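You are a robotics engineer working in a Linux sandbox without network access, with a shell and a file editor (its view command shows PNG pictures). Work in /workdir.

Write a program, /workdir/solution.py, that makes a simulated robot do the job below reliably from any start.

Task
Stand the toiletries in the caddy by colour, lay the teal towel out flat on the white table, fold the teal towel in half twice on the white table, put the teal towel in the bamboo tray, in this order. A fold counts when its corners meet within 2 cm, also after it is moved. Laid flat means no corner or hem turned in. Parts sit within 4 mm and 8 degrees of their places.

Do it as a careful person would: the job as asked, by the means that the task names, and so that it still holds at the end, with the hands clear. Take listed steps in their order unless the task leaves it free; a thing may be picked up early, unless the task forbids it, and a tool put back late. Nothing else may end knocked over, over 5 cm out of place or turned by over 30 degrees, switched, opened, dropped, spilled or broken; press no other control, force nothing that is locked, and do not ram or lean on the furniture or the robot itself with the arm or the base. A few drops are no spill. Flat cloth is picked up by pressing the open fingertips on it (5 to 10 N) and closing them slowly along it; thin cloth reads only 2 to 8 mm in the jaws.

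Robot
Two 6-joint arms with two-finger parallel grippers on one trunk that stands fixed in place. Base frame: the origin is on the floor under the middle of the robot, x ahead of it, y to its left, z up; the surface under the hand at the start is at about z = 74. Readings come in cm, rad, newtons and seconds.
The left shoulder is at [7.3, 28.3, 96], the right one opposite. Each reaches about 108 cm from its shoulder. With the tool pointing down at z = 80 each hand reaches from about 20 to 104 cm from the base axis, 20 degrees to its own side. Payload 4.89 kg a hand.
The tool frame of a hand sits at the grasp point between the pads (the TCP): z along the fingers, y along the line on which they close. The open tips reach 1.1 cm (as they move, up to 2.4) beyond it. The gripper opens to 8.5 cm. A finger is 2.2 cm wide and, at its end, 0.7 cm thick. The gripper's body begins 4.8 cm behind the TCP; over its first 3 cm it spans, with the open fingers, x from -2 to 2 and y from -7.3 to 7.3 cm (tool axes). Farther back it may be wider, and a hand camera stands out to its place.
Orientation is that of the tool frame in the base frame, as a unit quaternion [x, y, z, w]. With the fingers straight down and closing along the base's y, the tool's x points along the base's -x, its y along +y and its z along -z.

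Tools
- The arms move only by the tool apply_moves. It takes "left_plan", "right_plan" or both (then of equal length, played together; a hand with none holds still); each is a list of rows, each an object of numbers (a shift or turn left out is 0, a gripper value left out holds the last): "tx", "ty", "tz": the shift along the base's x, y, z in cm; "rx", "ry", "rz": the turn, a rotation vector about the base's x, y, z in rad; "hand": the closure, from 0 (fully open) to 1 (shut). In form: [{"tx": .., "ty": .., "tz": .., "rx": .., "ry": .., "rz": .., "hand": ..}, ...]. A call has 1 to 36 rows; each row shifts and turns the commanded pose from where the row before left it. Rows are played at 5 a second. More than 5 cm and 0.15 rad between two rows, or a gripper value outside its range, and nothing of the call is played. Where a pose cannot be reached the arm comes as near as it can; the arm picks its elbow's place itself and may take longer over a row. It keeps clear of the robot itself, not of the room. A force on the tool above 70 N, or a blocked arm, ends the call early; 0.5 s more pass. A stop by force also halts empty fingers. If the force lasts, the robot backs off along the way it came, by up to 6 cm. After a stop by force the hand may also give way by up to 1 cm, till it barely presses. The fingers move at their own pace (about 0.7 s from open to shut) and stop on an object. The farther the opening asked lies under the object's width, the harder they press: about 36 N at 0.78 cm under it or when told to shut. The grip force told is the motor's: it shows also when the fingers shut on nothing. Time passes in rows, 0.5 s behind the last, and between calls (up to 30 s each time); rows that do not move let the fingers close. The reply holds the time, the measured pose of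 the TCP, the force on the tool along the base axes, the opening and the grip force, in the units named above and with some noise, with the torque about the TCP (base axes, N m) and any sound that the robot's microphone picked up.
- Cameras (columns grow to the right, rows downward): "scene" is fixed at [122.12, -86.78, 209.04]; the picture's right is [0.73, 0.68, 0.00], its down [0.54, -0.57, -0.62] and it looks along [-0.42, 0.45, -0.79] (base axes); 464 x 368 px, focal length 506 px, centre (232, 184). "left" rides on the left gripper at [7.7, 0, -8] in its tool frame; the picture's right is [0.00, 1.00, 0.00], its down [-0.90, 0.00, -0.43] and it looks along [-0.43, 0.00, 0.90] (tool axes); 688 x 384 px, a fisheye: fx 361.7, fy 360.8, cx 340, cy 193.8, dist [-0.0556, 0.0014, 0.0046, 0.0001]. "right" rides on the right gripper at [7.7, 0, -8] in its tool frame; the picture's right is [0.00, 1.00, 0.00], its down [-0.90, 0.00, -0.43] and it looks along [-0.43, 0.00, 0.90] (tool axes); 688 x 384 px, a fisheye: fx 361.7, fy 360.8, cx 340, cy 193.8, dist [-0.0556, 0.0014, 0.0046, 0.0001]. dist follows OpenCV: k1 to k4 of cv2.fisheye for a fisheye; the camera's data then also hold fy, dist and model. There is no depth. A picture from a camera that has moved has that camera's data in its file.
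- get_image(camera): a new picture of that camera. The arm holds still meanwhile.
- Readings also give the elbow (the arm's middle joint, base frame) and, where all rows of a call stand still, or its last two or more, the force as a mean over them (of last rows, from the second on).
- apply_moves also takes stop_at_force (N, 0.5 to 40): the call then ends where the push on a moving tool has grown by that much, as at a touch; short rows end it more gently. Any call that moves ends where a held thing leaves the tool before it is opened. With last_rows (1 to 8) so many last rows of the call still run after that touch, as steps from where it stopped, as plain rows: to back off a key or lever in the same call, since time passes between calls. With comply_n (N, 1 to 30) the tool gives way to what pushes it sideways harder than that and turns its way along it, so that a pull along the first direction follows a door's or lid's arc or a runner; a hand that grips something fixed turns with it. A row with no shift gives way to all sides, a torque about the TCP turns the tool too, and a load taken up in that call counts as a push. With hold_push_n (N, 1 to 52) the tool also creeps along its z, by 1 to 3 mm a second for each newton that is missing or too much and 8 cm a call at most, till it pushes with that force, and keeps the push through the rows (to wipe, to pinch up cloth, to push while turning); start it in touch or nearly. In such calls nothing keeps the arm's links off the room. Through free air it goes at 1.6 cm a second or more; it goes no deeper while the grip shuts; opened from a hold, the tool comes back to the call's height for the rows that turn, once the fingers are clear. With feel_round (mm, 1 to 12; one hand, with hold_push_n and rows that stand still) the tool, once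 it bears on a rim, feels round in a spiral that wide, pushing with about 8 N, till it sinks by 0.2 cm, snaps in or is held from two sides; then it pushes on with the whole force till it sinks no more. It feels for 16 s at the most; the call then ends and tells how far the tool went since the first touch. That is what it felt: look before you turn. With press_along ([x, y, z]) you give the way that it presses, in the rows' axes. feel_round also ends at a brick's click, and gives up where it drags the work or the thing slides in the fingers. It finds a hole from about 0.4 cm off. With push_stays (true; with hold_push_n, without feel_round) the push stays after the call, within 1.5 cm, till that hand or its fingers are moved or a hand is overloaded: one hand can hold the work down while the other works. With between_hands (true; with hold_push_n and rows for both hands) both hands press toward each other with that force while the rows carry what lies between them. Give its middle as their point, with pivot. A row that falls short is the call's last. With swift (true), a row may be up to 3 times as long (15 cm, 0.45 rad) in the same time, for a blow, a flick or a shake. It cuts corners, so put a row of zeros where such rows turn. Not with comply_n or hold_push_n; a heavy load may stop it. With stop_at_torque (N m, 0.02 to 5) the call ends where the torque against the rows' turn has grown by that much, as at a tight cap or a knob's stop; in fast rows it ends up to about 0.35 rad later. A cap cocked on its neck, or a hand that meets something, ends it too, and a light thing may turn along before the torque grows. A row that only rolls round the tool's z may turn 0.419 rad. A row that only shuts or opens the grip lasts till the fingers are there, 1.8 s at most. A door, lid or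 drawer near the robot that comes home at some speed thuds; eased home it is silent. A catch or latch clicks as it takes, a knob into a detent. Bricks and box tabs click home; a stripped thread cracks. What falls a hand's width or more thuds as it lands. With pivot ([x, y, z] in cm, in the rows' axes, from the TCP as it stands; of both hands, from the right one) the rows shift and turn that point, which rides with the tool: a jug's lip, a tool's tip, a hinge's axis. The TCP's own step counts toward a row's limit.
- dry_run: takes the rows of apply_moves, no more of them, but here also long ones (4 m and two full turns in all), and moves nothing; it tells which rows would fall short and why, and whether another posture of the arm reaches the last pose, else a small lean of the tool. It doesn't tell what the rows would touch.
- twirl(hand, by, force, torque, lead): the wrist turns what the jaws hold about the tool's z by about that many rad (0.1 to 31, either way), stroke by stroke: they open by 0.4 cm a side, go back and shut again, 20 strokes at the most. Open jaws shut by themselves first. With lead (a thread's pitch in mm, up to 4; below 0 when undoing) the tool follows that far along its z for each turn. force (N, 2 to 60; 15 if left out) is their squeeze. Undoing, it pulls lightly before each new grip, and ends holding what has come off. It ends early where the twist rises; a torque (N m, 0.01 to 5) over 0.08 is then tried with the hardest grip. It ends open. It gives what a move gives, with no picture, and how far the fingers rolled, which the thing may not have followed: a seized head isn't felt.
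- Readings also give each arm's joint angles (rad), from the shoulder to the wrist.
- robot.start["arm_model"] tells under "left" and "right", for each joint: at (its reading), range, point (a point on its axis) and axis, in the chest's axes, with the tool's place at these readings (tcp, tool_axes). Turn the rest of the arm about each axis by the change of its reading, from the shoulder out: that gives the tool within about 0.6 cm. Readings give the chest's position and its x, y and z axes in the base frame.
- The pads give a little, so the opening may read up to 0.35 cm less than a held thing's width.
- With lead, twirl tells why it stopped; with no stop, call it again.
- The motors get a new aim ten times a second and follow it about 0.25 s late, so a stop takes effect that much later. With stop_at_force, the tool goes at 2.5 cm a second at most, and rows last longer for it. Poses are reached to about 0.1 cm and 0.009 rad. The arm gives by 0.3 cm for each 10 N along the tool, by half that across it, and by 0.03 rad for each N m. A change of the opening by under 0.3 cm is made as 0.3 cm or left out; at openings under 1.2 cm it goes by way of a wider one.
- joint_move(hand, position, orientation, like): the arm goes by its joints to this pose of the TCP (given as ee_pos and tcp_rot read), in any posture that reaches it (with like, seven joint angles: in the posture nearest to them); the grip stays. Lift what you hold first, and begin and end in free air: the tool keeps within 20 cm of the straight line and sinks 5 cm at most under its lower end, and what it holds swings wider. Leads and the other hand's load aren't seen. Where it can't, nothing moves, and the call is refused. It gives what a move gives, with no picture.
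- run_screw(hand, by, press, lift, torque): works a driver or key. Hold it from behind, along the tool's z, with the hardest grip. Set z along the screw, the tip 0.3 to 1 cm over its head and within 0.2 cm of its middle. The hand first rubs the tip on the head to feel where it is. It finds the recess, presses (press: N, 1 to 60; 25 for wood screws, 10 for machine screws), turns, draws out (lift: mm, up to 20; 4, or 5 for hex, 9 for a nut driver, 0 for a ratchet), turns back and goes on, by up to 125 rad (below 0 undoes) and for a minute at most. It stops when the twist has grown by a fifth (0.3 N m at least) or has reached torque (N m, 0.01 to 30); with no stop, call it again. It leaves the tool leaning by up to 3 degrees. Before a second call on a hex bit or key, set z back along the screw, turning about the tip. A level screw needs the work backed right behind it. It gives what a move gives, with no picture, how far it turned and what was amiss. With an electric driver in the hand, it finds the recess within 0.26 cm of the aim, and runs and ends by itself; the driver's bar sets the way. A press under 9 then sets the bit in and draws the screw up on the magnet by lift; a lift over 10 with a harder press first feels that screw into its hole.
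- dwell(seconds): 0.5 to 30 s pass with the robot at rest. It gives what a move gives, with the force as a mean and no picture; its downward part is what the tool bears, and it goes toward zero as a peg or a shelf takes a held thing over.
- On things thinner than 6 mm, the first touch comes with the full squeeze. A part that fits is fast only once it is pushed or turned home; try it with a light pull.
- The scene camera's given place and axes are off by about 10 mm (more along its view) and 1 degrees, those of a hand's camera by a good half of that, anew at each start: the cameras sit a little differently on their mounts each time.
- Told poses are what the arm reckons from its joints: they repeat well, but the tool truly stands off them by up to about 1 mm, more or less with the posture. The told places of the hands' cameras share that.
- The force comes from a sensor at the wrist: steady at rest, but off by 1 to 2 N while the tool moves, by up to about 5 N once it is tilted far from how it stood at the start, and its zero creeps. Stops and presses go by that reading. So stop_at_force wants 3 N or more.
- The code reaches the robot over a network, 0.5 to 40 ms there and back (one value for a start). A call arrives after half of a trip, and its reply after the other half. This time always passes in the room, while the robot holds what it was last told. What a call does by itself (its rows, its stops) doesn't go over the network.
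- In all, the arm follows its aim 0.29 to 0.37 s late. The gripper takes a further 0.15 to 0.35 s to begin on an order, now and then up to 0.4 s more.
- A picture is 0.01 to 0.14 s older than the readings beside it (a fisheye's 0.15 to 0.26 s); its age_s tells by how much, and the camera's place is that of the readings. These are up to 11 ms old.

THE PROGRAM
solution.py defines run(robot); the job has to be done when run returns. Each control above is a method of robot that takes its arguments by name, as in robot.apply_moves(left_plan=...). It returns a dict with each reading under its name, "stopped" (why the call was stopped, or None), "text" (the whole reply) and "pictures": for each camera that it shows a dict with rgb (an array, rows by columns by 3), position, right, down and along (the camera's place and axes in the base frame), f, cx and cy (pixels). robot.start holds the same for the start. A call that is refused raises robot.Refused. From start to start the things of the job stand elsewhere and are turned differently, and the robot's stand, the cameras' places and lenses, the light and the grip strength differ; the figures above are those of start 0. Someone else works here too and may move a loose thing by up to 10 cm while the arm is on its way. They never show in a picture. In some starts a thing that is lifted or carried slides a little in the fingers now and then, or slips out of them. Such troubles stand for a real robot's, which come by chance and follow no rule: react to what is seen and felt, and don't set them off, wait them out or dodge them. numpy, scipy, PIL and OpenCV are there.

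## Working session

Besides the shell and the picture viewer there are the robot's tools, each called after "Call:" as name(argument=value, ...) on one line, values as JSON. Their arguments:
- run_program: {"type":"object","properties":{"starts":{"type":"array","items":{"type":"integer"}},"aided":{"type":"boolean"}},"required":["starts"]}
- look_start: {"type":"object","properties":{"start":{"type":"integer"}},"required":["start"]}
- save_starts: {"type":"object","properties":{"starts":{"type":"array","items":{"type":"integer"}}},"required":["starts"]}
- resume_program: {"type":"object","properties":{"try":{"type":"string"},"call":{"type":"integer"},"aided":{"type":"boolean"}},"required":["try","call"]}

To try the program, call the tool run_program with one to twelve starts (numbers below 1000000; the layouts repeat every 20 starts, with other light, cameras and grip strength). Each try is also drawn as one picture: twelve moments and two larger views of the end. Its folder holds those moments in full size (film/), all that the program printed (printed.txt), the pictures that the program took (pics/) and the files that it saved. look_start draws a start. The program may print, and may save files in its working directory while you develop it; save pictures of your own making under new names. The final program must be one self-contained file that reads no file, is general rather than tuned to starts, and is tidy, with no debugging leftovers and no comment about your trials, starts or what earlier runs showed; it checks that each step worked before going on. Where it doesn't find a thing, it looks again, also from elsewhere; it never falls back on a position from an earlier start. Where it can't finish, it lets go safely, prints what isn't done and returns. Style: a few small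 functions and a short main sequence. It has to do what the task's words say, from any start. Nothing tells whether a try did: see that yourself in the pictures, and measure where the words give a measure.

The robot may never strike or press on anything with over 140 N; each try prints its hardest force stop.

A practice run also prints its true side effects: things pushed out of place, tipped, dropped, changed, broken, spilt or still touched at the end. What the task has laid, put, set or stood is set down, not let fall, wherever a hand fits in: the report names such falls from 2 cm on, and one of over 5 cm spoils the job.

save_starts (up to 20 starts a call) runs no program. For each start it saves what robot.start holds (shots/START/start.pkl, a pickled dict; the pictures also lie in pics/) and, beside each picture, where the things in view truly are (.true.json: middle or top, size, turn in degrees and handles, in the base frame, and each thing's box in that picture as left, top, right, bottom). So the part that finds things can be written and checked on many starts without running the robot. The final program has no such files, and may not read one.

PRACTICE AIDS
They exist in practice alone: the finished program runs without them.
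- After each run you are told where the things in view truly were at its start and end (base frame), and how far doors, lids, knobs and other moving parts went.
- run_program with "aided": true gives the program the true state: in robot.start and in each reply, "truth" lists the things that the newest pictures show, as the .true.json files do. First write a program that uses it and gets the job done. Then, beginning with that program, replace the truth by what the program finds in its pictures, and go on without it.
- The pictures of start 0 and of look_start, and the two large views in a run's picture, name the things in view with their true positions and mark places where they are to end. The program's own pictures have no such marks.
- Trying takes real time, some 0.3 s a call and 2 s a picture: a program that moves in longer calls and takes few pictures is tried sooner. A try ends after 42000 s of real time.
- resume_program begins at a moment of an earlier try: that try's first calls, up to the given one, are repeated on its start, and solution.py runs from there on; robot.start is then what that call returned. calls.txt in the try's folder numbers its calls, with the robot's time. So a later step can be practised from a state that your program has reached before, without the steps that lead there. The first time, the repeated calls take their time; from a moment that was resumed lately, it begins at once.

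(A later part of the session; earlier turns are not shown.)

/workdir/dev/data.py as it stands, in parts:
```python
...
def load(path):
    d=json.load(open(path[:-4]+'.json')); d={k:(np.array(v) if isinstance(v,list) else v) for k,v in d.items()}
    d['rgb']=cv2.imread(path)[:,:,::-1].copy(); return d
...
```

```bash
cd /workdir; cat dev/main_x2.py; cat src/g_cloth.py; cat src/b_move.py
```

```text
def tc(arms):
    arms.robot.get_image(camera='scene'); t = _S['T']['teal towel']
    return towel_truth(), t['lies_open'], t['top_z']
STY = dict(A=(1.63, 1.63, 'ou', 3.4), B=(2.3, 1.5, 'o', 3.4), C=(1.0, 1.5, 'o', 3.4), D=(1.5, 1.5, 'o', 4.6), E=(2.8, 1.5, 'o', 4.6), F=(1.5, 2.3, 'u', 3.4), G=(1.8, 1.8, 'x', 4.6))
def run(robot):
    arms, n = resumed(robot)
    trials = [(s, 7, 1) for s in 'BCDEAFG'] + [(s, 10, 0) for s in 'BCDE'] + [(s, 5, 1) for s in 'BCD']
    for t, (sty, force, rel) in enumerate(trials):
        C, op, top = tc(arms); ks = [0, 1] if t % 2 else [3, 2]
        src, dst = C[ks, :2], C[[3 - k for k in ks], :2]; u = (dst - src).mean(0); u /= norm(u); a, b, ax, w = STY[sty]; grips = []
        for k in range(2):
            o = src[k] - src[1 - k]; o -= (o @ u) * u; o /= norm(o); p = src[k] + a * u - b * o
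            yaw = wrap(heading(dict(ou=o - u, o=o, u=u, x=o + u)[ax]), np.pi)
            grips.append(variants(np.array([[*p, TABLE_Z + 0.5, yaw, 0], [*(p + 6 * u), 86, yaw, 0]]), pitches=(0, 0.25, -0.25)))
        gap, ways = assign(arms, grips, w); hands = list(ways)
        if gap < 0.3: log(sty, 'skip', gap); continue
        arms.travel({h: raised(ways[h][0], 2) for h in hands}, floor=82, width=w)
        arms.move({h: [raised(ways[h][0], 0.3)] for h in hands}, step=1)
        arms.grip(hands, [w] * 4 + list(np.linspace(w, 0, int(2 * w) + 1)) + [0], hold_push_n=force, press_along=[0, 0, -1])
        w0 = [arms.width(h) for h in hands]; z0 = [round(float(arms.pose[h][2]), 2) for h in hands]
        arms.move({h: [raised(ways[h][0], 1), ways[h][1]] for h in hands}, step=1.5); w1 = [arms.width(h) for h in hands]
        e = (ways[hands[0]][0] - ways[hands[1]][0]) * [1, 1, 0, 0, 0]; e /= norm(e); fs = []
        for s in (0, 0.4, 0.8, 1.2):
            arms.move({h: [ways[h][1] + sg * s * e] for h, sg in zip(hands, (1, -1))}); arms.reply = robot.dwell(seconds=0.5)
            fs.append(round(float((arms.force(hands[1]) - arms.force(hands[0])) @ e[:3] / 2), 1))
            if fs[-1] > 4: break
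        w2 = [arms.width(h) for h in hands]; arms.look(hands[0], 0.5); C1 = towel_truth()
        back = np.r_[-0.7 * u, 0, 0, 0]
        arms.move({h: [ways[h][1], raised(ways[h][0], 1.5) + back, raised(ways[h][0], 0.4) + back] for h in hands}, step=1.5)
        if rel: arms.grip(hands, [0, 0, 0] + list(np.linspace(1.2, w + 0.6, 6)), hold_push_n=3, press_along=[0, 0, -1])
        else: arms.grip(hands, np.linspace(1.2, w, 4))
        arms.move({h: [raised(ways[h][0], 3) + back, raised(ways[h][0], 9) + back] for h in hands}, step=1.5)
        arms.look(hands[0], 0.5); C2 = towel_truth(); tw = _S['T']['teal towel']
        log(sty, force, rel, 'pitch', [float(ways[h][0][4]) for h in hands], 'z', z0, 'w', w0, w1, w2, 'F', fs, 'cz', C1[ks, 2], '| after du', (C2[ks, :2] - src) @ u, 'z', C2[ks, 2], 'len', norm(C2[ks[0]] - C2[ks[1]]).round(1), norm(C2[ks[0]] - C2[3 - ks[0]]).round(1), tw['lies_open'], tw['top_z'])


# ---------------------------------------------------------------- handling cloth

TOWEL = (28.0, 42.0)
DIAGONAL = float(np.hypot(*TOWEL))
PINCH = 3.4          # the opening with which the fingertips are set on the cloth
LOW = TABLE_Z + 0.9  # fingertips that hold cloth just off the table


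def way_gaps(arms, hand, ways, width=PINCH):
    """The least clearance along each of many ways."""
    return arms.room.clearance(hand, ways.reshape(-1, 5), width).reshape(ways.shape[:2]).min(1)


def variants(way, flips=(0, 1, -1, 2, -2), pitches=(0, 0.25, -0.25, 0.45, -0.45)):
    """The same way of the fingertips, with the hand turned by half turns and leaning."""
    return np.array([way + np.array([0, 0, 0, flip * np.pi, pitch]) for flip in flips for pitch in pitches])


def assign(arms, grips, width=PINCH, orders=None):
    """Give each grip, an array of ways to choose from, a hand and a way. Returns the clearance and the ways."""
    best = -np.inf, -np.inf, None
    for hands in orders or itertools.permutations(BOTH, len(grips)):
        short = []
        for hand, ways in zip(hands, grips):
            gaps = np.minimum(way_gaps(arms, hand, ways, width), 2.5)
            costs = 1.5 * np.abs(ways[:, :, 4]).mean(1) + 0.15 * np.abs(ways[:, :, 3]).max(1)
            costs += 0.004 * norm(ways[:, :, :2] - [20, 42 * SIDE[hand]]).max(1)
            short.append([(gaps[k], costs[k], ways[k]) for k in np.argsort(costs - gaps)[:8]])
        for choice in itertools.product(*short):
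            gaps, costs, ways = zip(*choice)
            ways, gap = dict(zip(hands, ways)), min(gaps)
            if len(hands) == 2 and gap - sum(costs) > best[0]:
                gap = min(gap, arms_gap(ways[LEFT], ways[RIGHT], width).min() - 0.5)
            if gap - sum(costs) > best[0]:
                best = gap - sum(costs), gap, ways
    return best[1:]


def pinch(arms, hand, pose, opening=PINCH, force=7):
    """Press the open fingertips on the cloth and close them slowly along it. Returns whether they hold it."""
    arms.move({hand: [at_height(pose, arms.pose[hand][2]), raised(pose, 2.5)]}, step=2.0, width=opening)
    arms.move({hand: [raised(pose, -0.3)]}, step=0.5, stop_at_force=4)
    arms.grip([hand], [opening] * 3 + list(np.linspace(opening, 0, int(2 * opening) + 1)) + [0],
              hold_push_n=force, press_along=[0, 0, -1])
    log("   pinch", hand, arms.pose[hand], arms.width(hand), arms.force(hand))  #D
    arms.move({hand: [np.r_[pose[:2], arms.pose[hand][2] + 0.5, pose[3:]]]})
    return arms.width(hand) > 0.12


def release(arms, hands, opening=PINCH):
    arms.grip(hands, np.linspace(1.2, opening, 4))
    arms.move({hand: [raised(arms.pose[hand], 3)] for hand in hands}, step=1.0)
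    arms.move({hand: [at_height(arms.pose[hand], TABLE_Z + 12)] for hand in hands}, step=3.0)


def free_stretches(room, here, hang, breadth):
    """Rows of start, direction, extra pull and merit, for drawing hanging cloth out over the table."""
    starts = grid(room.low + 3, room.high, 2.5).reshape(-1, 2)
    starts = starts[(room.free_gap(starts) > 5) & (starts[:, 0] < 85) & (np.abs(starts[:, 1]) < 40)]
    angles = np.arange(-np.pi, np.pi, np.pi / 12)
    passage = room.free_gap(here + np.linspace(0.3, 0.9, 4)[:, None, None] * (starts - here)).min(0)
    found = []
    for extra in (12, 6, 1):
        swept = grid([-1, -0.5], [hang + extra + 4.1, 0.51], np.array([(hang + extra + 5) / 10, 1 / 6]))
        swept = np.array([turned(swept.reshape(-1, 2) * [1, breadth], angle) for angle in angles])
        gaps = room.free_gap(starts[:, None, None] + swept).min(2)
        i, j = np.nonzero(gaps > 1)
        middles = starts[i] + (extra + hang / 2) * unit(angles[j])
        merit = (np.minimum(gaps[i, j], 4) + 0.1 * extra - 0.03 * norm((middles - [56, 0]) * [1, 0.7])
                 - 0.4 * np.abs(np.sin(angles[j])) + 0.3 * np.minimum(passage[i], 6))
        found.append(np.c_[starts[i], angles[j], np.full(len(i), extra), merit])
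    return np.vstack(found)


def lay_ways(arms, hands, yaws, span, hang, breadth):
    """The best ways to draw hanging cloth out over a free stretch of the table, or None.

    Of two hands, the first goes on the left of the drawing direction, and yaws count from that direction.
    """
    now = np.array([arms.pose[hand] for hand in hands])
    options = free_stretches(arms.room, now[:, :2].mean(0), hang, breadth)
    turns = wrap(options[:, 2] + np.pi / 2 - heading(now[0] - now[-1])) * (len(hands) - 1)
    options = np.c_[options, turns][np.argsort(0.5 * np.abs(turns) - options[:, 4])]
    shares = np.array([0, 0.5, 1])
    for batch in np.array_split(options[:3000], 30):
        ways, gaps, (angle, extra, _, turn) = {}, [], batch.T[2:]
        for hand, side, yaw, pose in zip(hands, (span / 2, -span / 2), yaws, now):
            yaw = pose[3] + turn + wrap(angle + yaw - pose[3] - turn) if span else wrap(angle, np.pi)
            xy = (batch[:, :2] + side * unit(angle + np.pi / 2))[:, None] + np.einsum(
                "k,n,nj->nkj", shares, hang + extra, unit(angle))
            poses = lifted(lifted(xy, LOW + (1 - shares) * (hang + 1)), yaw[:, None])
            leans = np.array([lifted(poses, lean * (1 - 0.7 * shares)) for lean in (0, 0.6, -0.6)])
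            clear = np.minimum(way_gaps(arms, hand, leans.reshape(-1, 3, 5), 1).reshape(3, -1), [[2], [1.9], [1.9]])
            ways[hand] = leans[clear.argmax(0), np.arange(len(batch))]
            gaps.append(clear.max(0))
        for k in np.nonzero(np.min(gaps, 0) > 1)[0][:8]:
            way = {hand: [at_height(arms.pose[hand], ways[hand][k, 0, 2] - 12), *ways[hand][k]] for hand in hands}
            if arms.clearance(way, 1) > 0.3:
                return {hand: np.array(way[hand]) for hand in hands}
    return None


# ---------------------------------------------------------------- moving the arms

def closure(width):
    return float(np.clip(1 - width / OPEN, 0, 1))


class Arms:
    """Moves the hands between poses, clear of the room, and takes their pictures."""

    def __init__(self, robot, room):
        self.robot, self.room = robot, room
        self.pose, self.aim, self.mount = {}, {}, {hand: np.zeros(6) for hand in BOTH}
        for hand in BOTH:
            self.pose[hand] = np.zeros(5)
        self.note(robot.start, BOTH)

    def note(self, reply, hands):
        """Take the hands' poses from a reply; their aim lies deeper by what the arm gives."""
        self.reply = reply
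        for hand in hands:
            tcp, axes = np.array(reply[hand + "_ee_pos"]), Rotation.from_quat(reply[hand + "_tcp_rot"]).as_matrix()
            yaw = self.pose[hand][3] + wrap(heading(axes[:, 1]) - np.pi / 2 - self.pose[hand][3])
            self.pose[hand] = np.r_[tcp + TIP * axes[:, 2], yaw, np.arctan2(axes[2, 0], -axes[2, 2])]
            if hand in self.aim and np.abs(self.aim[hand][1] - axes).max() < 0.02:
                axes = self.aim[hand][1]
            push = self.force(hand)[2]
            self.aim[hand] = tcp - 0.03 * push * (push > 3) * UP, axes

    def force(self, hand):
        return np.array(self.reply[hand + "_force"])

    def width(self, hand):
        return self.reply[hand + "_gripper_width"]

    def rows(self, hand, path):
        rows, (tcp, axes) = [], self.aim[hand]
        for pose in path:
            new_axes = tool_axes(pose)
            new_tcp = pose[:3] - TIP * new_axes[:, 2]
            change = np.r_[new_tcp - tcp, Rotation.from_matrix(new_axes @ axes.T).as_rotvec()]
            rows.append(dict(zip(("tx", "ty", "tz", "rx", "ry", "rz"), change.tolist())))
            tcp, axes = new_tcp, new_axes
        return rows, (tcp, axes)

    def move(self, ways, step=4.2, width=None, persist=True, **options):
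        """Take each hand along its line of poses, both in step. Returns why that ended early, if it did.

        With persist, the hands go on even if what they hold slips out.
        """
        hands = list(ways)
        paths = sampled([np.vstack([self.pose[hand], ways[hand]]) for hand in hands], step)[:, 1:]
        while paths.size:
            plans, count = {}, min(paths.shape[1], 36)
            for hand, path in zip(hands, paths[:, :count]):
                plans[hand + "_plan"], self.aim[hand] = self.rows(hand, path)
                self.pose[hand] = path[-1]
                if width is not None:
                    plans[hand + "_plan"][0]["hand"] = closure(width)
            self.note(self.robot.apply_moves(**plans, **options), hands)
            now, stopped = np.array([self.pose[hand] for hand in hands])[:, None], self.reply["stopped"]
            apart = norm((paths[:, :count] - now) * [1, 1, 1, 10, 10]).max(0)
            if stopped and persist and "left the tool" in stopped:
                count = apart.argmin()
            elif stopped or apart[-1] > 2.5:
                return stopped or "the arm fell short"
            paths = paths[:, count:]
            if paths.size:
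                paths = sampled(np.concatenate([now, paths], 1), step * 1.01)[:, 1:]
        return None

    def grip(self, hands, widths, **options):
        """Step the fingers through these openings, one to a row."""
        plans = {hand + "_plan": [{"hand": closure(w)} for w in widths] for hand in hands}
        self.note(self.robot.apply_moves(**plans, **options), hands)

    def clearance(self, ways, width=OPEN, others=None):
        """The least gap on the way of one hand or both, to the room and to each other."""
        paths = dict(zip(ways, sampled(list(ways.values()), 4.0, 0.25)))
        gaps = [self.room.clearance(hand, path, width).min() for hand, path in paths.items()]
        both = {**(others or self.pose), **paths}
        return min(*gaps, arms_gap(both[LEFT], both[RIGHT], width).min() - 0.5)

    def route(self, poses, goals, floor, width):
        """Clear ways for hands from poses to goals, up to floor, over and down; or None."""
        if arms_gap(*({**poses, **goals}[hand] for hand in BOTH), width)[0] < 0.5:
            return None
        ends = {hand: [at_height(p, max(p[2], floor)) for p in (poses[hand], goals[hand])] for hand in goals}
        want = min(2.0, *(self.clearance({hand: [ends[hand][k]] for hand in goals}, width, poses) - 0.3 for k in (0, 1)))
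        best = min(want, 0.3), None
        for hub in (None, (52, 22, 0), (52, 8, 0), (42, 16, 0), (62, 16, 0), (52, 34, 0), (50, 25, 14)):
            ways = {}
            for hand, (first, last) in ends.items():
                via = np.linspace(first, last, 4)[1:3]
                if hub:
                    via[:, :3] = hub[0], hub[1] * SIDE[hand], max(first[2], last[2]) + hub[2]
                ways[hand] = [first, *via, last]
            gap = self.clearance(ways, width, poses)
            if gap >= best[0]:
                best = gap, {hand: [*way, goals[hand]] for hand, way in ways.items()}
            if gap >= want:
                break
        return best[1]

    def travel(self, goals, floor=CRUISE_Z, width=None, step=4.2):
        """Take hands to their goals by clear ways: together, or else one after the other."""
        shape = max(width or 0, *(self.width(hand) for hand in goals))
        for order in ([list(goals)], [[LEFT], [RIGHT]], [[RIGHT], [LEFT]])[:3 if len(goals) > 1 else 1]:
            poses, legs = dict(self.pose), []
            for hands in order:
                part = {hand: np.asarray(goals[hand], float) for hand in hands}
                legs.append(self.route(poses, part, floor, shape))
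                poses.update(part)
            if None not in legs:
                break
        else:
            raise Trouble("there is no clear way for the hands")
        for leg in legs:
            stopped = self.move(leg, step, width)
            if stopped:
                raise Trouble(f"a move was cut short ({stopped})")

    def look(self, camera, wait=0.6):
        """A picture, taken once the arms have come to rest."""
        self.reply = self.robot.dwell(seconds=wait)
        picture = self.robot.get_image(camera=camera)["pictures"][camera]
        return View(picture, self.mount.get(camera))

    def inspect(self, hand, point, distance, yaw=0.0, pitch=LOOK_DOWN, floor=CRUISE_Z - 4):
        """A picture of this point, from the clear pose that is most like the one asked for."""
        changes = sorted(itertools.product(np.arange(-3, 3.1, 0.25), (0, -0.2, 0.2, -0.4, 0.4, -0.6), (0, 4, 8)),
                         key=lambda change: np.abs(change) @ [1, 3, 0.15])
        poses = np.array([view_pose(point, distance + more, yaw + turn, pitch + lean) for turn, lean, more in changes])
        clear = (self.room.clearance(hand, poses) > 1.5) & (poses[:, 2] > floor)
        clear &= arms_gap(*(poses if h == hand else self.pose[h] for h in BOTH)) > 4
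        for pose in poses[clear][:20:4]:
            with contextlib.suppress(Trouble):
                self.travel({hand: pose}, floor)
                break
        return self.look(hand)


def view_pose(point, distance, yaw, pitch=LOOK_DOWN):
    """The pose from which a hand's camera has this point a little above the middle of its picture."""
    axes = tool_axes([0, 0, 0, yaw, pitch])
    camera = point - distance * axes @ [-0.33, 0, 0.944]
    return np.r_[camera - axes @ [7.7, 0, -8 - TIP], yaw, pitch]
```

```bash
cd /workdir; cat src/a_core.py src/c_view.py
```

```text
"""Stand the toiletries in the caddy, spread the towel, fold it twice and put it in the tray.

Lengths are in cm and angles in rad, in the base frame. A hand's pose is (x, y, z, yaw, pitch):
the point between the shut fingertips, the turn about the vertical, and the lean about the line
on which the fingers close. The hand's camera is on the side opposite to the yaw's direction,
and a positive pitch swings the fingertips toward that side.
"""
import contextlib
import itertools

import cv2
import numpy as np
from scipy import ndimage, optimize
from scipy.spatial.transform import Rotation

LEFT, RIGHT = "left", "right"
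BOTH = (LEFT, RIGHT)
SIDE = {LEFT: 1, RIGHT: -1}
TIP = 2.4            # the shut fingertips, beyond the TCP
OPEN = 8.5
LOOK_DOWN = 0.44     # the pitch at which a hand's camera looks straight down
TABLE_Z = 74.0
CRUISE_Z = 91.0      # fingertips at this height pass over all that stands on the table
WALL_GAP = 6.5       # how far the arms may reach past the table's left edge, toward the wall
UP = np.array([0.0, 0.0, 1.0])


class Trouble(Exception):
    """A step that could not be done."""


# ---------------------------------------------------------------- geometry

def unit(angle):
    return np.stack([np.cos(angle), np.sin(angle)], -1)


def heading(v):
    v = np.asarray(v)
    return np.arctan2(v[..., 1], v[..., 0])


def wrap(angle, period=2 * np.pi):
    return (angle + period / 2) % period - period / 2


def norm(v):
    return np.linalg.norm(v, axis=-1)


def lifted(xy, z):
    """Points of the plane, put at height z."""
    xy = np.asarray(xy, float)
    return np.concatenate([xy, np.broadcast_to(np.asarray(z, float)[..., None], xy.shape[:-1] + (1,))], -1)


def turned(xy, angle):
    c, s = np.cos(angle), np.sin(angle)
    return np.asarray(xy, float) @ np.array([[c, s], [-s, c]])


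def grid(low, high, cell):
    lines = (np.arange(*line) for line in zip(low, high, np.broadcast_to(cell, 2)))
    return np.stack(np.meshgrid(*lines, indexing="ij"), -1)


def tool_axes(pose):
    """The tool's x, y and z axes as the columns of a matrix, for one pose or many."""
    pose = np.asarray(pose, float)
    c, s, cp, sp = np.cos(pose[..., 3]), np.sin(pose[..., 3]), np.cos(pose[..., 4]), np.sin(pose[..., 4])
    return np.stack([np.stack([-c * cp, -s * cp, sp], -1), np.stack([-s, c, 0 * c], -1),
                     np.stack([-c * sp, -s * sp, -cp], -1)], -1)


def raised(pose, by):
    return np.asarray(pose, float) + [0, 0, by, 0, 0]


def at_height(pose, z):
    pose = np.array(pose, float)
    pose[..., 2] = z
    return pose


def sampled(ways, step, turn=0.13):
    """Cut the hands' lines of poses into equally many steps, none longer than step and turn."""
    ways = np.array(ways, float)
    parts = [ways[:, :1]]
    for a, b in zip(ways.swapaxes(0, 1), ways.swapaxes(0, 1)[1:]):
        count = max(norm((b - a)[:, :3]).max() / step, norm((b - a)[:, 3:]).max() / turn)
        parts.append(np.linspace(a, b, int(np.ceil(count)) + 1, axis=1)[:, 1:])
    return np.concatenate(parts, 1)


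# ---------------------------------------------------------------- the robot's shape

def hand_balls(width):
    """Balls (x, y, z, radius; tool axes, from the shut fingertips) that fill the hand."""
    half, back = width / 2, 1.3 * (width / OPEN) ** 2.5
    finger = [(x, half + 0.35, -back - z, 0.45) for x in (-0.7, 0.7) for z in (0.45, 1.6, 2.8)]
    finger += [(0, half + 0.9, -back - 4.2, 1.3), (0, half + 2.0, -back - 5.4, 1.4),
               (0, 0.3 * width + 3.2, -7.8, 1.9), (0, 0.2 * width + 3.6, -10.0, 1.9)]
    body = [(0, 0, -9.2, 2.0), (0, 0, -12.5, 3.9), (0, 0, -16.5, 4.0), (-4.5, 0, -12.3, 2.5), (8.2, 0, -11.6, 2.2)]
    return np.array(finger + [(x, -y, z, r) for x, y, z, r in finger] + body)


def arm_shape(hand, poses, width):
    """For each pose: the balls of hand and forearm, those of upper arm and base, and the reach to spare."""
    poses = np.atleast_2d(np.asarray(poses, float))
    axes, side, upper, fore = tool_axes(poses), SIDE[hand], 42.5, 39.2
    base, z = np.array([6.0, 42.0 * side, 96.0]), axes[:, :, 2]
    wrist = poses[:, :3] - 26.6 * z
    swing = heading(wrist - base) + side * np.arcsin(np.minimum(13.4 / norm((wrist - base)[:, :2]), 1))
    ahead, across = lifted(unit(swing), 0), lifted(unit(swing + np.pi / 2), 0)
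    link = np.cross(z, across)
    link /= norm(link)[:, None] + 1e-9
    knuckle = wrist - 10 * link
    out, rise = ((knuckle - base) * ahead).sum(1), knuckle[:, 2] - base[2]
    span = np.hypot(out, rise)
    slope = np.arctan2(rise, out) + np.arccos(np.clip((upper ** 2 + span ** 2 - fore ** 2) / (2 * upper * span), -1, 1))
    elbow = base + upper * (np.cos(slope)[:, None] * ahead + np.sin(slope)[:, None] * UP)
    roll = np.arctan2((np.cross(-link, axes[:, :, 0]) * -z).sum(1), (-link * axes[:, :, 0]).sum(1))
    roll = poses[:, 3] - swing + wrap(roll - poses[:, 3] + swing)
    spare = np.min([upper + fore - 1.5 - span, span - 14, out - 6, 20 * (2.9 - np.abs(roll)),
                    20 * (0.9 - np.abs((z * across).sum(1)))], 0)
    inward = -side * across
    end = knuckle - 12.7 * inward
    own = hand_balls(width)
    moving = [(wrist + 6 * z, 4.0), (wrist, 4.4), (wrist - 2 * z, 4.4), (wrist - 5 * link, 4.0), (knuckle, 4.4),
              (knuckle - 2 * link, 4.4), (end + 6 * inward, 4.0), (end - 1.2 * inward, 4.6)]
    moving += [(end + share * (elbow + 0.7 * inward - end), 4.6) for share in (0.18, 0.36, 0.54, 0.72)]
    fixed = [(base + 13.8 * inward + share * (elbow - base), radius)
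             for share, radius in ((0, 7.3), (0.2, 5.6), (0.4, 5.4), (0.6, 5.4), (0.8, 5.6), (1, 7.3))]
    fixed += [(elbow + 0.7 * inward, 6.2), (base + 0 * elbow, 7.3), (base - 10 * UP + 0 * elbow, 7.6)]
    moving, fixed = (np.stack([lifted(p, r) for p, r in balls], 1) for balls in (moving, fixed))
    placed = lifted(poses[:, None, :3] + np.einsum("nij,kj->nki", axes, own[:, :3]), own[:, 3])
    return np.concatenate([placed, moving], 1), fixed, spare


def ball_gap(a, b):
    """The least gap between two sets of balls, for each pose."""
    gaps = norm(a[:, :, None, :3] - b[:, None, :, :3]) - a[:, :, None, 3] - b[:, None, :, 3]
    return gaps.min((1, 2))


def arms_gap(left, right, width=OPEN):
    """The gap between the two arms, for each pair of poses."""
    a, b = (np.concatenate(arm_shape(hand, poses, width)[:2], 1) for hand, poses in zip(BOTH, (left, right)))
    coarse = a[0, :, 3] > 1
    return ball_gap(a[:, coarse], b[:, coarse])


class Room:
    """The table with the wall and fence beside it, and what stands on it as posts: x, y, radius, top."""

    def __init__(self):
        self.low, self.high = np.array([20.0, -70.0]), np.array([90.0, 49.0])
        self.posts, self.items = {}, {}
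        self.caddy = self.tray = None

    def post_gap(self, balls, but=()):
        gaps = np.full(balls.shape[:2], 10.0)
        for posts in (p for name, p in self.posts.items() if name not in but and len(p)):
            reach = np.ptp(posts[:, :2], axis=0) / 2 + posts[:, 2].max() + 10
            near = (np.abs(balls[..., :2] - posts[:, :2].mean(0)) < reach).all(-1)
            near &= balls[..., 2] - balls[..., 3] < posts[:, 3].max() + 5
            aside = norm(balls[near][:, None, :2] - posts[:, :2]) - posts[:, 2]
            above = balls[near][:, None, 2] - posts[:, 3]
            gap = np.hypot(np.maximum(aside, 0), np.maximum(above, 0)) + np.minimum(np.maximum(aside, above), 0)
            gaps[near] = np.minimum(gaps[near], gap.min(1) - balls[near][:, 3])
        return gaps.min(1)

    def free_gap(self, xy):
        """How far these points of the table are from its edges and from all that stands on it."""
        cells = grid(self.low - 1, self.high + 1.1, 1.0)
        posts = np.vstack(list(self.posts.values()))
        gaps = np.minimum((norm(cells[..., None, :] - posts[:, :2]) - posts[:, 2]).min(-1),
                          np.minimum(cells - self.low, self.high - cells).min(-1))
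        return ndimage.map_coordinates(gaps, np.moveaxis(xy - cells[0, 0], -1, 0), order=1, mode="nearest")

    def clearance(self, hand, poses, width=OPEN, but=()):
        """For each pose, how far the arm stays from touching anything or running out of reach."""
        moving, fixed, spare = arm_shape(hand, poses, width)
        every = np.concatenate([moving, fixed], 1)
        x, y, z, r = np.moveaxis(every, -1, 0)
        beam = np.hypot(np.maximum(x - 17, 0), np.maximum(z - 80, 0)) - r
        mast = np.hypot(x - 3, y) - 4 - r
        coarse = moving[:, moving[0, :, 3] > 1]
        gaps = [spare, self.post_gap(moving[:, :-4], but), ball_gap(coarse[:, :-6], fixed) + 1,
                (self.high[1] + WALL_GAP - y - r).min(1), (self.high[0] - 1 - x - r).min(1),
                beam[:, :-2].min(1), mast.min(1), (coarse[..., 2] - coarse[..., 3]).min(1) - TABLE_Z]
        return np.min(gaps, 0)


# ---------------------------------------------------------------- pictures

COLOURS = {  # hue in degrees, its spread, and the saturation at a thing's outline
    "teal": (181, 22, 0.25), "orange": (19, 6.5, 0.42), "purple": (276, 24, 0.24), "yellow": (46, 8.5, 0.36),
    "pink": (340, 20, 0.20), "wood": (29.3, 5, 0.40), "bamboo": (36, 8, 0.20), "blue": (222, 12, 0.5),
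}


def ramp(value, middle, width):
    return np.clip((value - middle) / width + 0.5, 0, 1)


class View:
    """A picture, with its colours balanced on the white table and its camera's mount corrected."""

    def __init__(self, picture, mount=None):
        self.picture = picture
        rgb = cv2.GaussianBlur(picture["rgb"].astype(np.float32), (0, 0), 0.7)
        some = rgb[::4, ::4].reshape(-1, 3)
        grey = some[(np.ptp(some, axis=1) < 0.25 * some.max(1)) & (some.max(1) > 60)]
        white = np.median(grey[grey.sum(1) >= np.median(grey.sum(1))], 0) if len(grey) > 200 else np.float32(150)
        self.rgb = rgb / white
        self.hue, self.saturation, self.value = cv2.split(cv2.cvtColor(self.rgb, cv2.COLOR_RGB2HSV))
        self.clear = self.past_fingers() if "dist" in picture else np.ones_like(self.value)
        self.remount(np.zeros(6) if mount is None else mount)

    def past_fingers(self):
        """1 where the picture shows the room, 0 on the hand's own fingers and the lens's dark rim."""
        dark = (self.value < 0.24) & (self.saturation * self.value < 0.07)
        dark[:215, 45:-45] = False
        dark = cv2.morphologyEx(dark.astype(np.uint8), cv2.MORPH_OPEN, np.ones((3, 3)))
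        labels = cv2.connectedComponents(dark)[1]
        own = np.isin(labels, labels[[0, -1]]) & (dark > 0)
        grey = (self.saturation < 0.2) & (self.value < 0.62)
        own |= grey & (cv2.morphologyEx(own.astype(np.uint8), cv2.MORPH_CLOSE, np.ones((1, 25))) > 0)
        return 1 - cv2.dilate(own.astype(np.float32), np.ones((5, 5)))

    def remount(self, mount):
        """Shift and turn the camera from its told place by mount, given in its own axes."""
        u, _, v = np.linalg.svd([self.picture[name] for name in ("right", "down", "along")])
        self.position = self.picture["position"] + mount[:3] @ u @ v
        self.axes = Rotation.from_rotvec(mount[3:]).as_matrix() @ u @ v

    def bend(self, angle):
        k, a2 = self.picture["dist"], angle * angle
        return 1 + a2 * (k[0] + a2 * (k[1] + a2 * (k[2] + a2 * k[3])))

    def project(self, points):
        p, c = self.picture, (np.asarray(points, float) - self.position) @ self.axes.T
        if "dist" in p:
            aside = np.hypot(c[..., 0], c[..., 1]) + 1e-9
            angle = np.minimum(np.arctan2(aside, c[..., 2]), 1.5)
            scale = angle * self.bend(angle) / aside
        else:
            scale = 1 / np.maximum(c[..., 2], 1)
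        return c[..., :2] * scale[..., None] * [p["f"], p.get("fy", p["f"])] + [p["cx"], p["cy"]]

    def on_plane(self, pixels, z):
        """Where the rays of these pixels meet the level plane at height z."""
        p = self.picture
        c = (np.asarray(pixels, float) - [p["cx"], p["cy"]]) / [p["f"], p.get("fy", p["f"])]
        if "dist" in p:
            angle = aside = norm(c) + 1e-9
            for _ in range(6):
                angle = aside / self.bend(angle)
            rays = lifted(c * (np.sin(angle) / aside)[..., None], np.cos(angle)) @ self.axes
        else:
            rays = lifted(c, 1) @ self.axes
        return self.position + rays * ((z - self.position[2]) / np.minimum(rays[..., 2], -1e-3))[..., None]

    def colour(self, name):
        """How surely each pixel has this colour, from 0 to 1."""
        hue, spread, saturation = COLOURS[name]
        return (ramp(-np.abs(wrap(self.hue - hue, 360)), -spread, spread / 2) * ramp(self.value, 0.09, 0.06)
                * ramp(self.saturation, saturation, saturation))

    def tint(self, name):
        """How much of this colour each pixel holds; unlike colour(), it blends evenly across an edge."""
        return self.saturation * self.value * np.cos(np.radians(self.hue - COLOURS[name][0]))

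    def sample(self, image, points):
        """The image's values at a two-dimensional array of points of the room; 0 outside the picture."""
        return pick(image, self.project(points))


def pick(image, pixels):
    pixels = pixels.astype(np.float32)
    return cv2.remap(image.astype(np.float32), pixels[..., 0], pixels[..., 1], cv2.INTER_LINEAR)


def evidence(views, name, points):
    """From -1 to 1 for each point: whether the views that see it find this colour there."""
    votes = sum(view.sample((2 * view.colour(name) - 1) * view.clear, points) for view in views)
    return votes / np.maximum(sum(view.sample(view.clear, points) for view in views), 1)


def match_edges(view, name, pixels, outward, reach):
    """Where, within reach of these pixels, this colour ends toward outward; and for which that is clear."""
    offsets = np.arange(-reach - 2, reach + 2.1, 0.5)
    lines = pixels[:, None] + offsets[:, None] * outward[:, None]
    inside = np.max([pick(view.colour(name), lines - back * outward[:, None]) for back in (3, 6)], 0) > 0.5
    fall = -ndimage.gaussian_filter1d(pick(view.tint(name), lines), 2, axis=1, order=1)
    rows, peak = np.arange(len(pixels)), (fall * inside)[:, 4:-4].argmax(1) + 4
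    a, b, c = (fall[rows, peak + k] for k in (-1, 0, 1))
    found = pixels + outward * (offsets[peak] + 0.25 * (a - c) / np.minimum(a - 2 * b + c, -1e-6))[:, None]
    free = pick(view.clear, found[:, None] + np.array([-3.0, 3.0])[:, None] * outward[:, None]).min(1) > 0.99
    return found, (b > 0.005) & (b >= np.maximum(a, c)) & inside[rows, peak] & free


def fit(misses, start, first, spread, scale, rounds=5):
    """Least squares on misses in pixels that discounts those beyond scale and keeps within about spread of first."""
    x = np.array(start, float)
    for _ in range(rounds):
        miss = misses(x)
        slopes = np.stack([misses(x + 0.01 * step) - miss for step in np.diag(spread)], 1) / 0.01
        weighted = slopes.T / (1 + (miss / scale) ** 2) / 4
        x -= spread * np.linalg.solve(weighted @ slopes + np.eye(len(x)), weighted @ miss + (x - first) / spread)
    return x


def on_table(room, xy, margin=0.0):
    return ((xy[..., :2] > room.low + margin) & (xy[..., :2] < room.high - margin)).all(-1)


def in_box(xy, frame, size):
    """Which points lie in the rectangle of this size whose middle and direction are frame."""
    return (np.abs(turned(xy[..., :2] - frame[:2], -frame[2])) < np.asarray(size)[:2] / 2).all(-1)


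def box_posts(frame, size, top, radius):
    """Posts that fill a box on the table."""
    along, across = (np.linspace(radius - s / 2, s / 2 - radius, int(s / radius)) for s in size[:2])
    xy = frame[:2] + turned(list(itertools.product(along, across)), frame[2])
    return lifted(lifted(xy, radius * 1.15), top)


def find_shape(room, views, name, z, pattern, angles, cell=0.4, reach=20):
    """Middle and direction at which a coloured shape, given as pattern(xy) from -1 to 1, fits best."""
    points = grid(room.low - reach, room.high + reach, cell)
    seen = evidence(views, name, lifted(points, z)) * on_table(room, points, -1)
    local, best = grid([-reach] * 2, [reach + cell / 2] * 2, cell), (0, np.zeros(3))
    for angle in angles:
        shape = pattern(turned(local, -angle)).astype(np.float32)
        scores = cv2.matchTemplate(seen.astype(np.float32), shape, cv2.TM_CCORR) / np.abs(shape).sum()
        index = np.unravel_index(scores.argmax(), scores.shape)
        if scores[index] > best[0]:
            best = scores[index], np.r_[room.low + cell * np.array(index), angle]
    return best


# ---------------------------------------------------------------- the table and the tray

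TABLE_SIZE = np.array([68.0, 118.0])
TRAY_SIZE, TRAY_FLOOR, TRAY_RIM = (29.0, 22.0), TABLE_Z + 0.5, TABLE_Z + 2.4


def find_table(room, views, cell=0.5):
    """Set the table's place from the four straight edges where white ends."""
    low, (depth, length) = np.array([10.0, -90.0]), (TABLE_SIZE / cell).astype(int)
    points = lifted(grid(low, [125, 90], cell), TABLE_Z)
    steps = counts = 0
    for view in views:
        seen = cv2.erode(view.sample(view.clear, points), np.ones((7, 7))) > 0.99
        white = ndimage.gaussian_filter(view.sample(view.rgb.min(2), points), 1)
        steps, counts = steps + np.clip(np.gradient(white), -0.03, 0.03) * seen, counts + seen
    ahead, aside = (ndimage.gaussian_filter(step / np.maximum(counts, 1), 1.5) for step in steps)
    ahead, aside = (ahead[:-depth] - ahead[depth:]).cumsum(1), (aside[:, :-length] - aside[:, length:]).cumsum(0)
    scores = ahead[:, length:] - ahead[:, :-length] + aside[depth:] - aside[:-depth]
    room.low = low + cell * np.array(np.unravel_index(scores.argmax(), scores.shape))
    room.high = room.low + TABLE_SIZE


def find_tray(room, views):
    """The tray's middle and direction, or None."""
    def pattern(xy):
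        inside, near = (in_box(xy, np.zeros(3), np.add(TRAY_SIZE, by)) for by in (0, 5))
        return 2.0 * inside - near - 0.8 * in_box(xy, np.zeros(3), np.subtract(TRAY_SIZE, 6))

    score, frame = find_shape(room, views, "bamboo", TRAY_RIM, pattern, np.radians(np.arange(-90, 90, 3)), reach=22)
    if score < 0.4:
        return None
    room.posts["tray"] = box_posts(frame, TRAY_SIZE, TRAY_RIM, 3.0)
    return frame


def find_vase(room, views):
    points = grid(room.low, room.high, 0.5)
    blue = ndimage.gaussian_filter(evidence(views, "blue", lifted(points, TABLE_Z + 6)) + 1, 6) / 2
    if blue.max() > 0.4:
        room.posts["vase"] = np.array([[*points[np.unravel_index(blue.argmax(), blue.shape)], 7.0, TABLE_Z + 15.5]])
```

```bash
cd /workdir; cat dev/dbg.py dev/mkres.py dev/tops.py dev/build.sh; cat dev/main_x1.py; wc src/*; ls dev runs
```

```text
# ---- dev only
import time as _time, traceback as _tb
np.set_printoptions(precision=2, suppress=True, linewidth=220)
_NAMES = {'teal': 'shampoo miniature', 'orange': 'shower gel miniature', 'purple': 'lotion miniature', 'yellow': 'after-sun miniature', 'pink': 'wrapped soap'}
_S = {'T': {}, 't': 0, 'n': 0, 't0': _time.time(), 'pic': 0}
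class _Spy:
    def __init__(s, r):
        s._r = r; s.start = r.start; s.Refused = r.Refused; s._note(r.start)
    def _note(s, rep):
        if isinstance(rep, dict):
            _S['t'] = rep.get('time', _S['t'])
            for t in rep.get('truth') or []: _S['T'].setdefault(t['name'], {}).update(t)
    def __getattr__(s, k):
        f = getattr(s._r, k)
        def g(*a, **kw):
            rep = f(*a, **kw); _S['n'] += 1; s._note(rep)
            if k == 'apply_moves' and rep.get('stopped') and 'stop_at_force' not in kw: log('!! stopped', rep['stopped'])
            return rep
        return g
def log(*a):
    with open('log.txt', 'a') as f: print(f"{_S['n']}/{_S['t']:.0f}", *[(np.round(x, 2) if isinstance(x, float) else [int(v) for v in x] if isinstance(x, list) and x and isinstance(x[0], np.integer) else x) for x in a], file=f)
def caddy_error(c):
    t = _S['T'].get('caddy')
    return t and np.r_[c[:2] - t['centre'][:2], np.degrees(wrap(c[2] - np.radians(t['yaw'])))]
def item_error(it):
    t = _S['T'].get(_NAMES[it.name])
    return t and (str(np.round(it.middle() - t['centre'], 2)) + (f" tilt{t['tilt']}" if t['tilt'] else ''))
def truth_offset(name):
    t, c = _S['T'].get(_NAMES[name]), _S['T'].get('caddy')
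    return t and c and (np.r_[turned(np.subtract(t['centre'][:2], c['centre'][:2]), -np.radians(c['yaw'])) - [PLACES[name], 0], t['foot_top_z'][0] - 74], t['tilt'], (t['yaw'] - c['yaw']) % 180 if name == 'pink' else '')
def towel_truth():
    t = _S['T'].get('teal towel')
    return t and np.array(t['own_corners'])
_run = run
def run(robot):
    try: _run(_Spy(robot))
    except Exception: log(_tb.format_exc()); print('EXC', _tb.format_exc()[-300:])
    log('wall', round(_time.time() - _S['t0']))
"""emit dev code that rebuilds room + mounts for resumed tries"""
import sys; sys.path.insert(0,'/workdir/dev')
from tops import *
D={}
for a in sys.argv[1:]:
    run,i=a.split(':'); i=int(i); T=truth(i)
    D[i]=dict(tb=T['white table']['top'][:2],caddy=[*T['caddy']['centre'][:2],float(np.radians(T['caddy']['yaw']))],m=[mount_of(run,i,h).round(4).tolist() for h in BOTH])
print(f'''
_RES = {D}
def resumed(robot):
    room = Room(); arms = Arms(robot, room); robot.get_image(camera='scene'); T = _S['T']
    i = min(_RES, key=lambda i: norm(np.subtract(_RES[i]['tb'], T['white table']['top'][:2])) + (norm(np.subtract(_RES[i]['caddy'][:2], T['caddy']['centre'][:2])) if 'caddy' in T else 0))
    d = _RES[i]; tb = np.array(d['tb']); room.low, room.high = tb - [34, 59], tb + [34, 59]
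    set_caddy(room, np.array(d['caddy'])); room.posts['vase'] = np.array([[*(tb + [25, 45]), 7, 89.5]])
    room.tray = np.r_[tb + [-15, -37.5], 0]; room.posts['tray'] = box_posts(room.tray, TRAY_SIZE, TRAY_RIM, 3.0)
    for k in SIZES: remember(room, k, seat(room, k))
    arms.mount = dict(zip(BOTH, np.array(d['m'])))
    return arms, i
''')
import sys
from lib import *
from data import *
from mont import mont
import re, ast
def mount_of(run,i,hand='left'):
    l=[x for x in open(f'/workdir/runs/{run}_start{i}/log.txt') if 'cal '+hand in x][-1]; a=re.findall(r'\[([^\]]*)\]',l)
    return np.r_[np.fromstring(a[0],sep=' '),np.radians(np.fromstring(a[1],sep=' '))]
def images(run,i):
    """call number -> file"""
    fs=[f for f in sorted(glob.glob(f'/workdir/runs/{run}_start{i}/pics/*.png'),key=lambda f:int(f.split('/')[-1].split('_')[0])) if '/000_' not in f]
    ns=[int(l.split()[0]) for l in open(f'/workdir/runs/{run}_start{i}/calls.txt') if 'get_image' in l]
    return dict(zip(ns,fs))
def tagged(run,i,tags):
    im=images(run,i)
    for l in open(f'/workdir/runs/{run}_start{i}/log.txt'):
        w=l.split()
        if len(w)>1 and w[1] in tags:
            n=int(w[0].split('/')[0]); f=im[max(k for k in im if k<=n)]
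            m=re.search(r'\[\[.*\]\]',l)
            yield w[1],f,np.array(ast.literal_eval(m.group(0))) if m else None
def view_of(run,i,f):
    cam=f[:-4].split('_')[-1]
    return View(load(f),None if cam=='scene' else mount_of(run,i,cam))
def rect(v,c,C=None,half=28,px=5.4,text=''):
    g=grid(c-half,c+half,1/px)[::-1,::-1]; p=v.project(lifted(g,74.4)).astype(np.float32)
    im=cv2.remap(np.clip(v.rgb*190,0,255).astype(np.uint8)[:,:,::-1],p[...,0],p[...,1],cv2.INTER_CUBIC)
    if C is not None:
        for k,q in enumerate(C):
            a=((c+half-q[:2])*px)[::-1].astype(int); cv2.circle(im,tuple(a),2,(0,0,255),-1); cv2.putText(im,str(k),tuple(a+3),0,0.4,(0,0,255),1)
    cv2.putText(im,text,(3,12),0,0.42,(0,0,0),3); cv2.putText(im,text,(3,12),0,0.42,(0,255,255),1)
    return im
if __name__=='__main__':
    run=sys.argv[1]; ims=[]
    for i in map(int,sys.argv[3].split(',')):
        for t,f,C in tagged(run,i,sys.argv[2].split(',')):
            ims.append(rect(view_of(run,i,f),(C[:,:2].min(0)+C[:,:2].max(0))/2,C,text=f'{i} {t}'))
    mont(ims,'m.png',int(sys.argv[4]) if len(sys.argv)>4 else 5)
#!/bin/sh
# usage: build.sh [extra files]  -> solution.py ; also dev/lib.py (sources only)
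cd /workdir; cat src/*.py > dev/lib.py; cat src/*.py "$@" > solution.py

def which():
    c = _S['T']['caddy']['centre'] if 'caddy' in _S['T'] else [0, 0]
    return int(np.argmin([norm(np.subtract(c[:2], p)) for p in [[53.5,26.5],[34.2,19.7],[44.2,20.3],[31.3,33.1],[41,23],[35,43.9],[43.4,41.5],[29,18],[35.8,46.2],[35.2,35.1],[32.8,34.5],[51.3,38.1]]]))
def tt(arms, tag, pics=True):
    arms.robot.dwell(seconds=0.5)
    if pics:
        park(arms); c = towel_truth().mean(0); c = np.r_[_S['T']['teal towel']['centre'][:2], 74]
        arms.inspect(LEFT, c, 48, 0, 0.3); park(arms)
    else: arms.look('scene')
    C = towel_truth(); log(tag, C.tolist(), _S['T']['teal towel']['lies_open'], _S['T']['teal towel']['top_z'])
    return C
def grab(arms, grips, opening=PINCH):
    gap, ways = assign(arms, grips)
    log('   gap', round(gap, 1), {h: w[0] for h, w in ways.items()})
    for h in ways: arms.travel(h, at_height(ways[h][0], 84), floor=86, width=opening)
    ok = []
    for h in ways:
        arms.look(h)
        ok.append(pinch(arms, h, ways[h][0], opening) or pinch(arms, h, ways[h][0], opening + 1.2))
    return ways, all(ok)
def out_dir(C, k):
    m = np.array(_S['T']['teal towel']['centre'][:2])
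    e = [C[(k + j) % 4, :2] - C[k, :2] for j in (1, 3)]
    return heading(-(e[0] / norm(e[0]) + e[1] / norm(e[1])) + 0.5 * (C[k, :2] - m) / norm(C[k, :2] - m))
def lay(arms, hands, yaws, span, hang, breadth):
    way = lay_ways(arms, hands, yaws, span, hang, breadth)
    if way is None and len(hands) == 2: hands = hands[::-1]; way = lay_ways(arms, hands, yaws, span, hang, breadth); log('   other way')
    log('   lay', {h: w[[1, -1]].round(1).tolist() for h, w in way.items()})
    arms.move({h: way[h][:2] for h in hands}, step=3.0)
    arms.robot.dwell(seconds=1.5); tt(arms, '   hung', False)
    arms.move({h: way[h][2:] for h in hands}, step=2.5)
    log('   widths', [arms.width(h) for h in hands])
    release(arms, hands)
def pair(arms, C, a, b, probe):
    outs = [out_dir(C, a), out_dir(C, b)]
    grips = [variants(np.array([[*(C[k, :2] - 2.3 * unit(o)), z, wrap(o, np.pi), 0] for z in (TABLE_Z + 0.5, 95)])) for k, o in zip((a, b), outs)]
    ways, ok = grab(arms, grips)
    hands = list(ways)
    if not ok: release(arms, hands); return
    L = (TOWEL[0] if {a, b} in ({0, 1}, {2, 3}) else TOWEL[1]); hang = sum(TOWEL) - L - 1.6; span = L - 3.3
    arms.move({h: [ways[h][1]] for h in hands}, step=2.5)
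    P = np.array([arms.pose[h] for h in hands]); mid = P[:, :2].mean(0); e = (P[0, :2] - P[1, :2]); e /= norm(e)
    for s in ([span - 3, span - 1, span, span + 1, span + 2, span + 3] if probe else [span]):
        arms.move({h: [np.r_[mid + sg * e * s / 2, P[i, 2:]]] for i, (h, sg) in enumerate(zip(hands, (1, -1)))}, step=1.5)
        arms.reply = arms.robot.dwell(seconds=0.5); f = (arms.force(hands[1]) - arms.force(hands[0]))[:2] @ e / 2
        log('   stretch', round(s - span, 1), round(f, 2), [arms.width(h) for h in hands])
        if f > 3: break
    offs = [wrap(P[i, 3] - outs[i]) for i in range(2)]
    if np.sin(heading(e) - heading(unit(outs[0]) + unit(outs[1]))) < 0: hands, offs = hands[::-1], offs[::-1]
    lay(arms, hands, [np.pi / 4 + offs[0], -np.pi / 4 + offs[1]], span, hang, L)
def fold(arms, src, dst, style):
    u = (dst - src).mean(0); L = norm(u); u /= L; grips = []
    for k in range(2):
        o = src[k] - src[1 - k]; o /= norm(o)
        a, b, ax = {0: (1.7, 1.7, o - u), 1: (2.3, 1.5, o), 2: (0.9, 1.5, o), 3: (1.5, 2.3, u)}[style]
        p, q = src[k] + a * u - b * o, dst[k] - a * u - b * o
        yaw = wrap(heading(ax), np.pi); t = np.linspace(0, 1, 9)
        w = np.array([[*(p + (q - p) * s), TABLE_Z + 0.5 + 1.2 * s + 0.40 * norm(q - p) * np.sin(np.pi * s) ** 1.0, yaw, 0] for s in t])
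        grips.append(variants(w))
    ways, ok = grab(arms, grips); hands = list(ways)
    if ok:
        arms.move({h: ways[h][1:5] for h in hands}, step=2.0); tt(arms, '   mid', False)
        arms.move({h: ways[h][5:] for h in hands}, step=1.5); tt(arms, '   down', False); log('   at', [arms.pose[h][:3] for h in hands])
        for h in hands: arms.look(h)
    release(arms, hands)
    return ok
def run(robot):
    arms = Arms(robot, Room()); room = arms.room
    survey(arms); n = which()
    try: stand_toiletries(arms)
    except Trouble as e: log('TROUBLE', e)
    C = tt(arms, 'TOWEL'); k = 2 if C[2, 2] < 75 else 0; o = out_dir(C, k)
    ways, ok = grab(arms, [variants(np.array([[*(C[k, :2] - 2.3 * unit(o)), z, wrap(o, np.pi), 0] for z in (TABLE_Z + 0.5, 105)]))])
    lay(arms, list(ways), [0], 0, DIAGONAL - 2.3, 18)
    C = tt(arms, 'STRIP'); a, b = k, k ^ 1
    if n >= 8: b = 3 - k
    for r in range(3):
        pair(arms, C, a, b, r == 0); C = tt(arms, 'LAID')
        if _S['T']['teal towel']['lies_open'] > 0.96 and max(norm(C[0] - C[2]), norm(C[1] - C[3])) < 48.5 and min(norm(C[0] - C[2]), norm(C[1] - C[3])) > 46: break
        a, b = (a + 2) % 4, (b + 2) % 4
    else: return
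    i = [0, 1] if C[:2, 0].mean() > C[2:, 0].mean() else [3, 2]; j = [3 - k for k in i]
    if not fold(arms, C[i, :2], C[j, :2], n % 4): return
    C0 = C; C = tt(arms, 'FOLD1')
    ends = (C[i, :2] + C[j, :2]) / 2; u = (C0[i, :2] - C0[j, :2]).mean(0); u /= norm(u)
    s = int(ends[0, 1] < ends[1, 1])
    if not fold(arms, np.array([ends[s], ends[s] + 19.8 * u]), np.array([ends[1 - s], ends[1 - s] + 19.8 * u]), n % 4): return
    C = tt(arms, 'FOLD2')
  192  1328  8893 src/a_core.py
  148   890  7518 src/b_move.py
  192  1237  9762 src/c_view.py
  177  1177  9163 src/d_find.py
  296  1742 14266 src/e_items.py
  102   739  5779 src/g_cloth.py
 1107  7113 55381 total
dev:
base0.py
build.sh
cal.pkl
cam.py
core_tmp.py
data.py
dbg.py
kin.py
lib.py
m.png
m1.png
main_items.py
main_x1.py
main_x2.py
mkres.py
mont.py
res.py
sc0.png
sc1.png
sc2.png
sc3.png
t_cal.py
t_collect.py
t_i.py
t_l.py
t_o.py
t_p.py
t_w.py
tops.py
x0.py

runs:
002_start1
003_start0
004_start0
005_start0
005_start12
005_start4
006_start0
006_start1
006_start10
006_start11
006_start2
006_start3
006_start4
006_start5
006_start6
006_start7
006_start8
006_start9
007_start0
007_start1
007_start10
007_start11
007_start2
007_start3
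007_start4
007_start5
007_start6
007_start7
007_start8
007_start9
008_start0
008_start1
008_start10
008_start2
008_start3
008_start4
008_start5
008_start6
008_start7
008_start8
009_start6
010_start1
```

```bash
cd /workdir; ls -la --time-style=full-iso runs/008_start6 runs/009_start6 runs/010_start1 | cut -c24-; tail -3 runs/009_start6/calls.txt | cut -c1-200; python3 - <<'E'
import json,glob
f=sorted(glob.glob('/workdir/shots/0/pics/*scene*.true.json'))[0]
d=json.load(open(f))
for t in (d if isinstance(d,list) else d.get('things',d)):
    if 'towel' in str(t)[:60] or 'tray' in str(t)[:60]: print(t)
E
cat runs/009_start6/printed.txt | tail -5; cat dev/res.py | head -3 | cut -c1-400
```

```text
nt    4096 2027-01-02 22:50:19.322627779 +0000 .
nt    4096 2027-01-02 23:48:52.530756184 +0000 ..
nt    6862 1970-01-01 00:00:00.000000000 +0000 calls.txt
nt    4096 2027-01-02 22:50:19.290627778 +0000 film
nt 1346675 1970-01-01 00:00:00.000000000 +0000 film.png
nt    5780 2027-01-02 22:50:02.172377441 +0000 log.txt
nt    4096 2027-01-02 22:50:00.634446113 +0000 pics
nt       0 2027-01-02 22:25:01.630572309 +0000 printed.txt
nt   62056 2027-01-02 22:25:01.311905989 +0000 solution.py



nt    4096 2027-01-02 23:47:56.218754126 +0000 .
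nt    4096 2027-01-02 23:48:52.530756184 +0000 ..
nt   12443 1970-01-01 00:00:00.000000000 +0000 calls.txt
nt    4096 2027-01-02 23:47:56.194754125 +0000 film
nt 1294925 1970-01-01 00:00:00.000000000 +0000 film.png
nt    2680 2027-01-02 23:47:29.725881851 +0000 log.txt
nt    4096 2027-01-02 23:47:29.701256922 +0000 pics
nt       0 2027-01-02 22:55:22.886638874 +0000 printed.txt
nt   61688 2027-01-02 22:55:22.584108143 +0000 solution.py



nt    4096 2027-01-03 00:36:31.078860662 +0000 .
nt    4096 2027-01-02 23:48:52.530756184 +0000 ..
nt   13096 1970-01-01 00:00:00.000000000 +0000 calls.txt
nt    4096 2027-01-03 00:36:31.050860661 +0000 film
nt 1392340 1970-01-01 00:00:00.000000000 +0000 film.png
nt    2836 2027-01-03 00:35:56.877865361 +0000 log.txt
nt    4096 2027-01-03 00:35:56.852348102 +0000 pics
nt       0 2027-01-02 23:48:52.814300708 +0000 printed.txt
nt   61688 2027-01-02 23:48:52.538428655 +0000 solution.py
568 1057.2 s apply_moves
569 1058.3 s dwell
570 1058.3 s get_image
{'name': 'teal towel', 'centre': [53.4, -20.9, 76.0], 'corners': [[62.3, -14.1, 75.2], [47.6, -11.0, 74.5], [45.0, -33.8, 74.7], [53.5, -34.4, 74.3]], 'top_z': 79.2, 'own_corners': [[47.6, -11.0, 74.5], [45.4, -21.9, 74.6], [45.0, -33.8, 74.7], [49.4, -13.0, 79.0]], 'lies_open': 0.28, 'box': [180, 184, 261, 239]}
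{'name': 'bamboo tray', 'top': [55.0, -47.5, 74.5], 'size': [20.6, 27.6], 'yaw': -90.0}
{'name': 'bamboo tray', 'centre': [55.0, -47.5, 75.2], 'size': [22.0, 29.0, 2.4], 'yaw': -90.0, 'tilt': 0, 'foot_top_z': [74.0, 76.4], 'box': [112, 218, 227, 323]}

_RES = {6: {'tb': [60.0, 0.0], 'caddy': [43.4, 41.5, -0.10471975511965978], 'm': [[-0.08, -0.03, 0.4, 0.0012, -0.0098, 0.0035], [-0.36, -0.41, 0.66, -0.0023, 0.0014, 0.0017]]}, 1: {'tb': [55.0, -10.0], 'caddy': [34.2, 19.7, -1.5882496193148399], 'm': [[-0.59, 0.38, -0.16, -0.0002, 0.0049, -0.0002], [0.53, -0.03, -0.59, 0.0035, 0.0037, -0.0012]]}, 5: {'tb': [60.0, 0.0], 'caddy': [35.0, 43.9, 1.6406
def resumed(robot):
```

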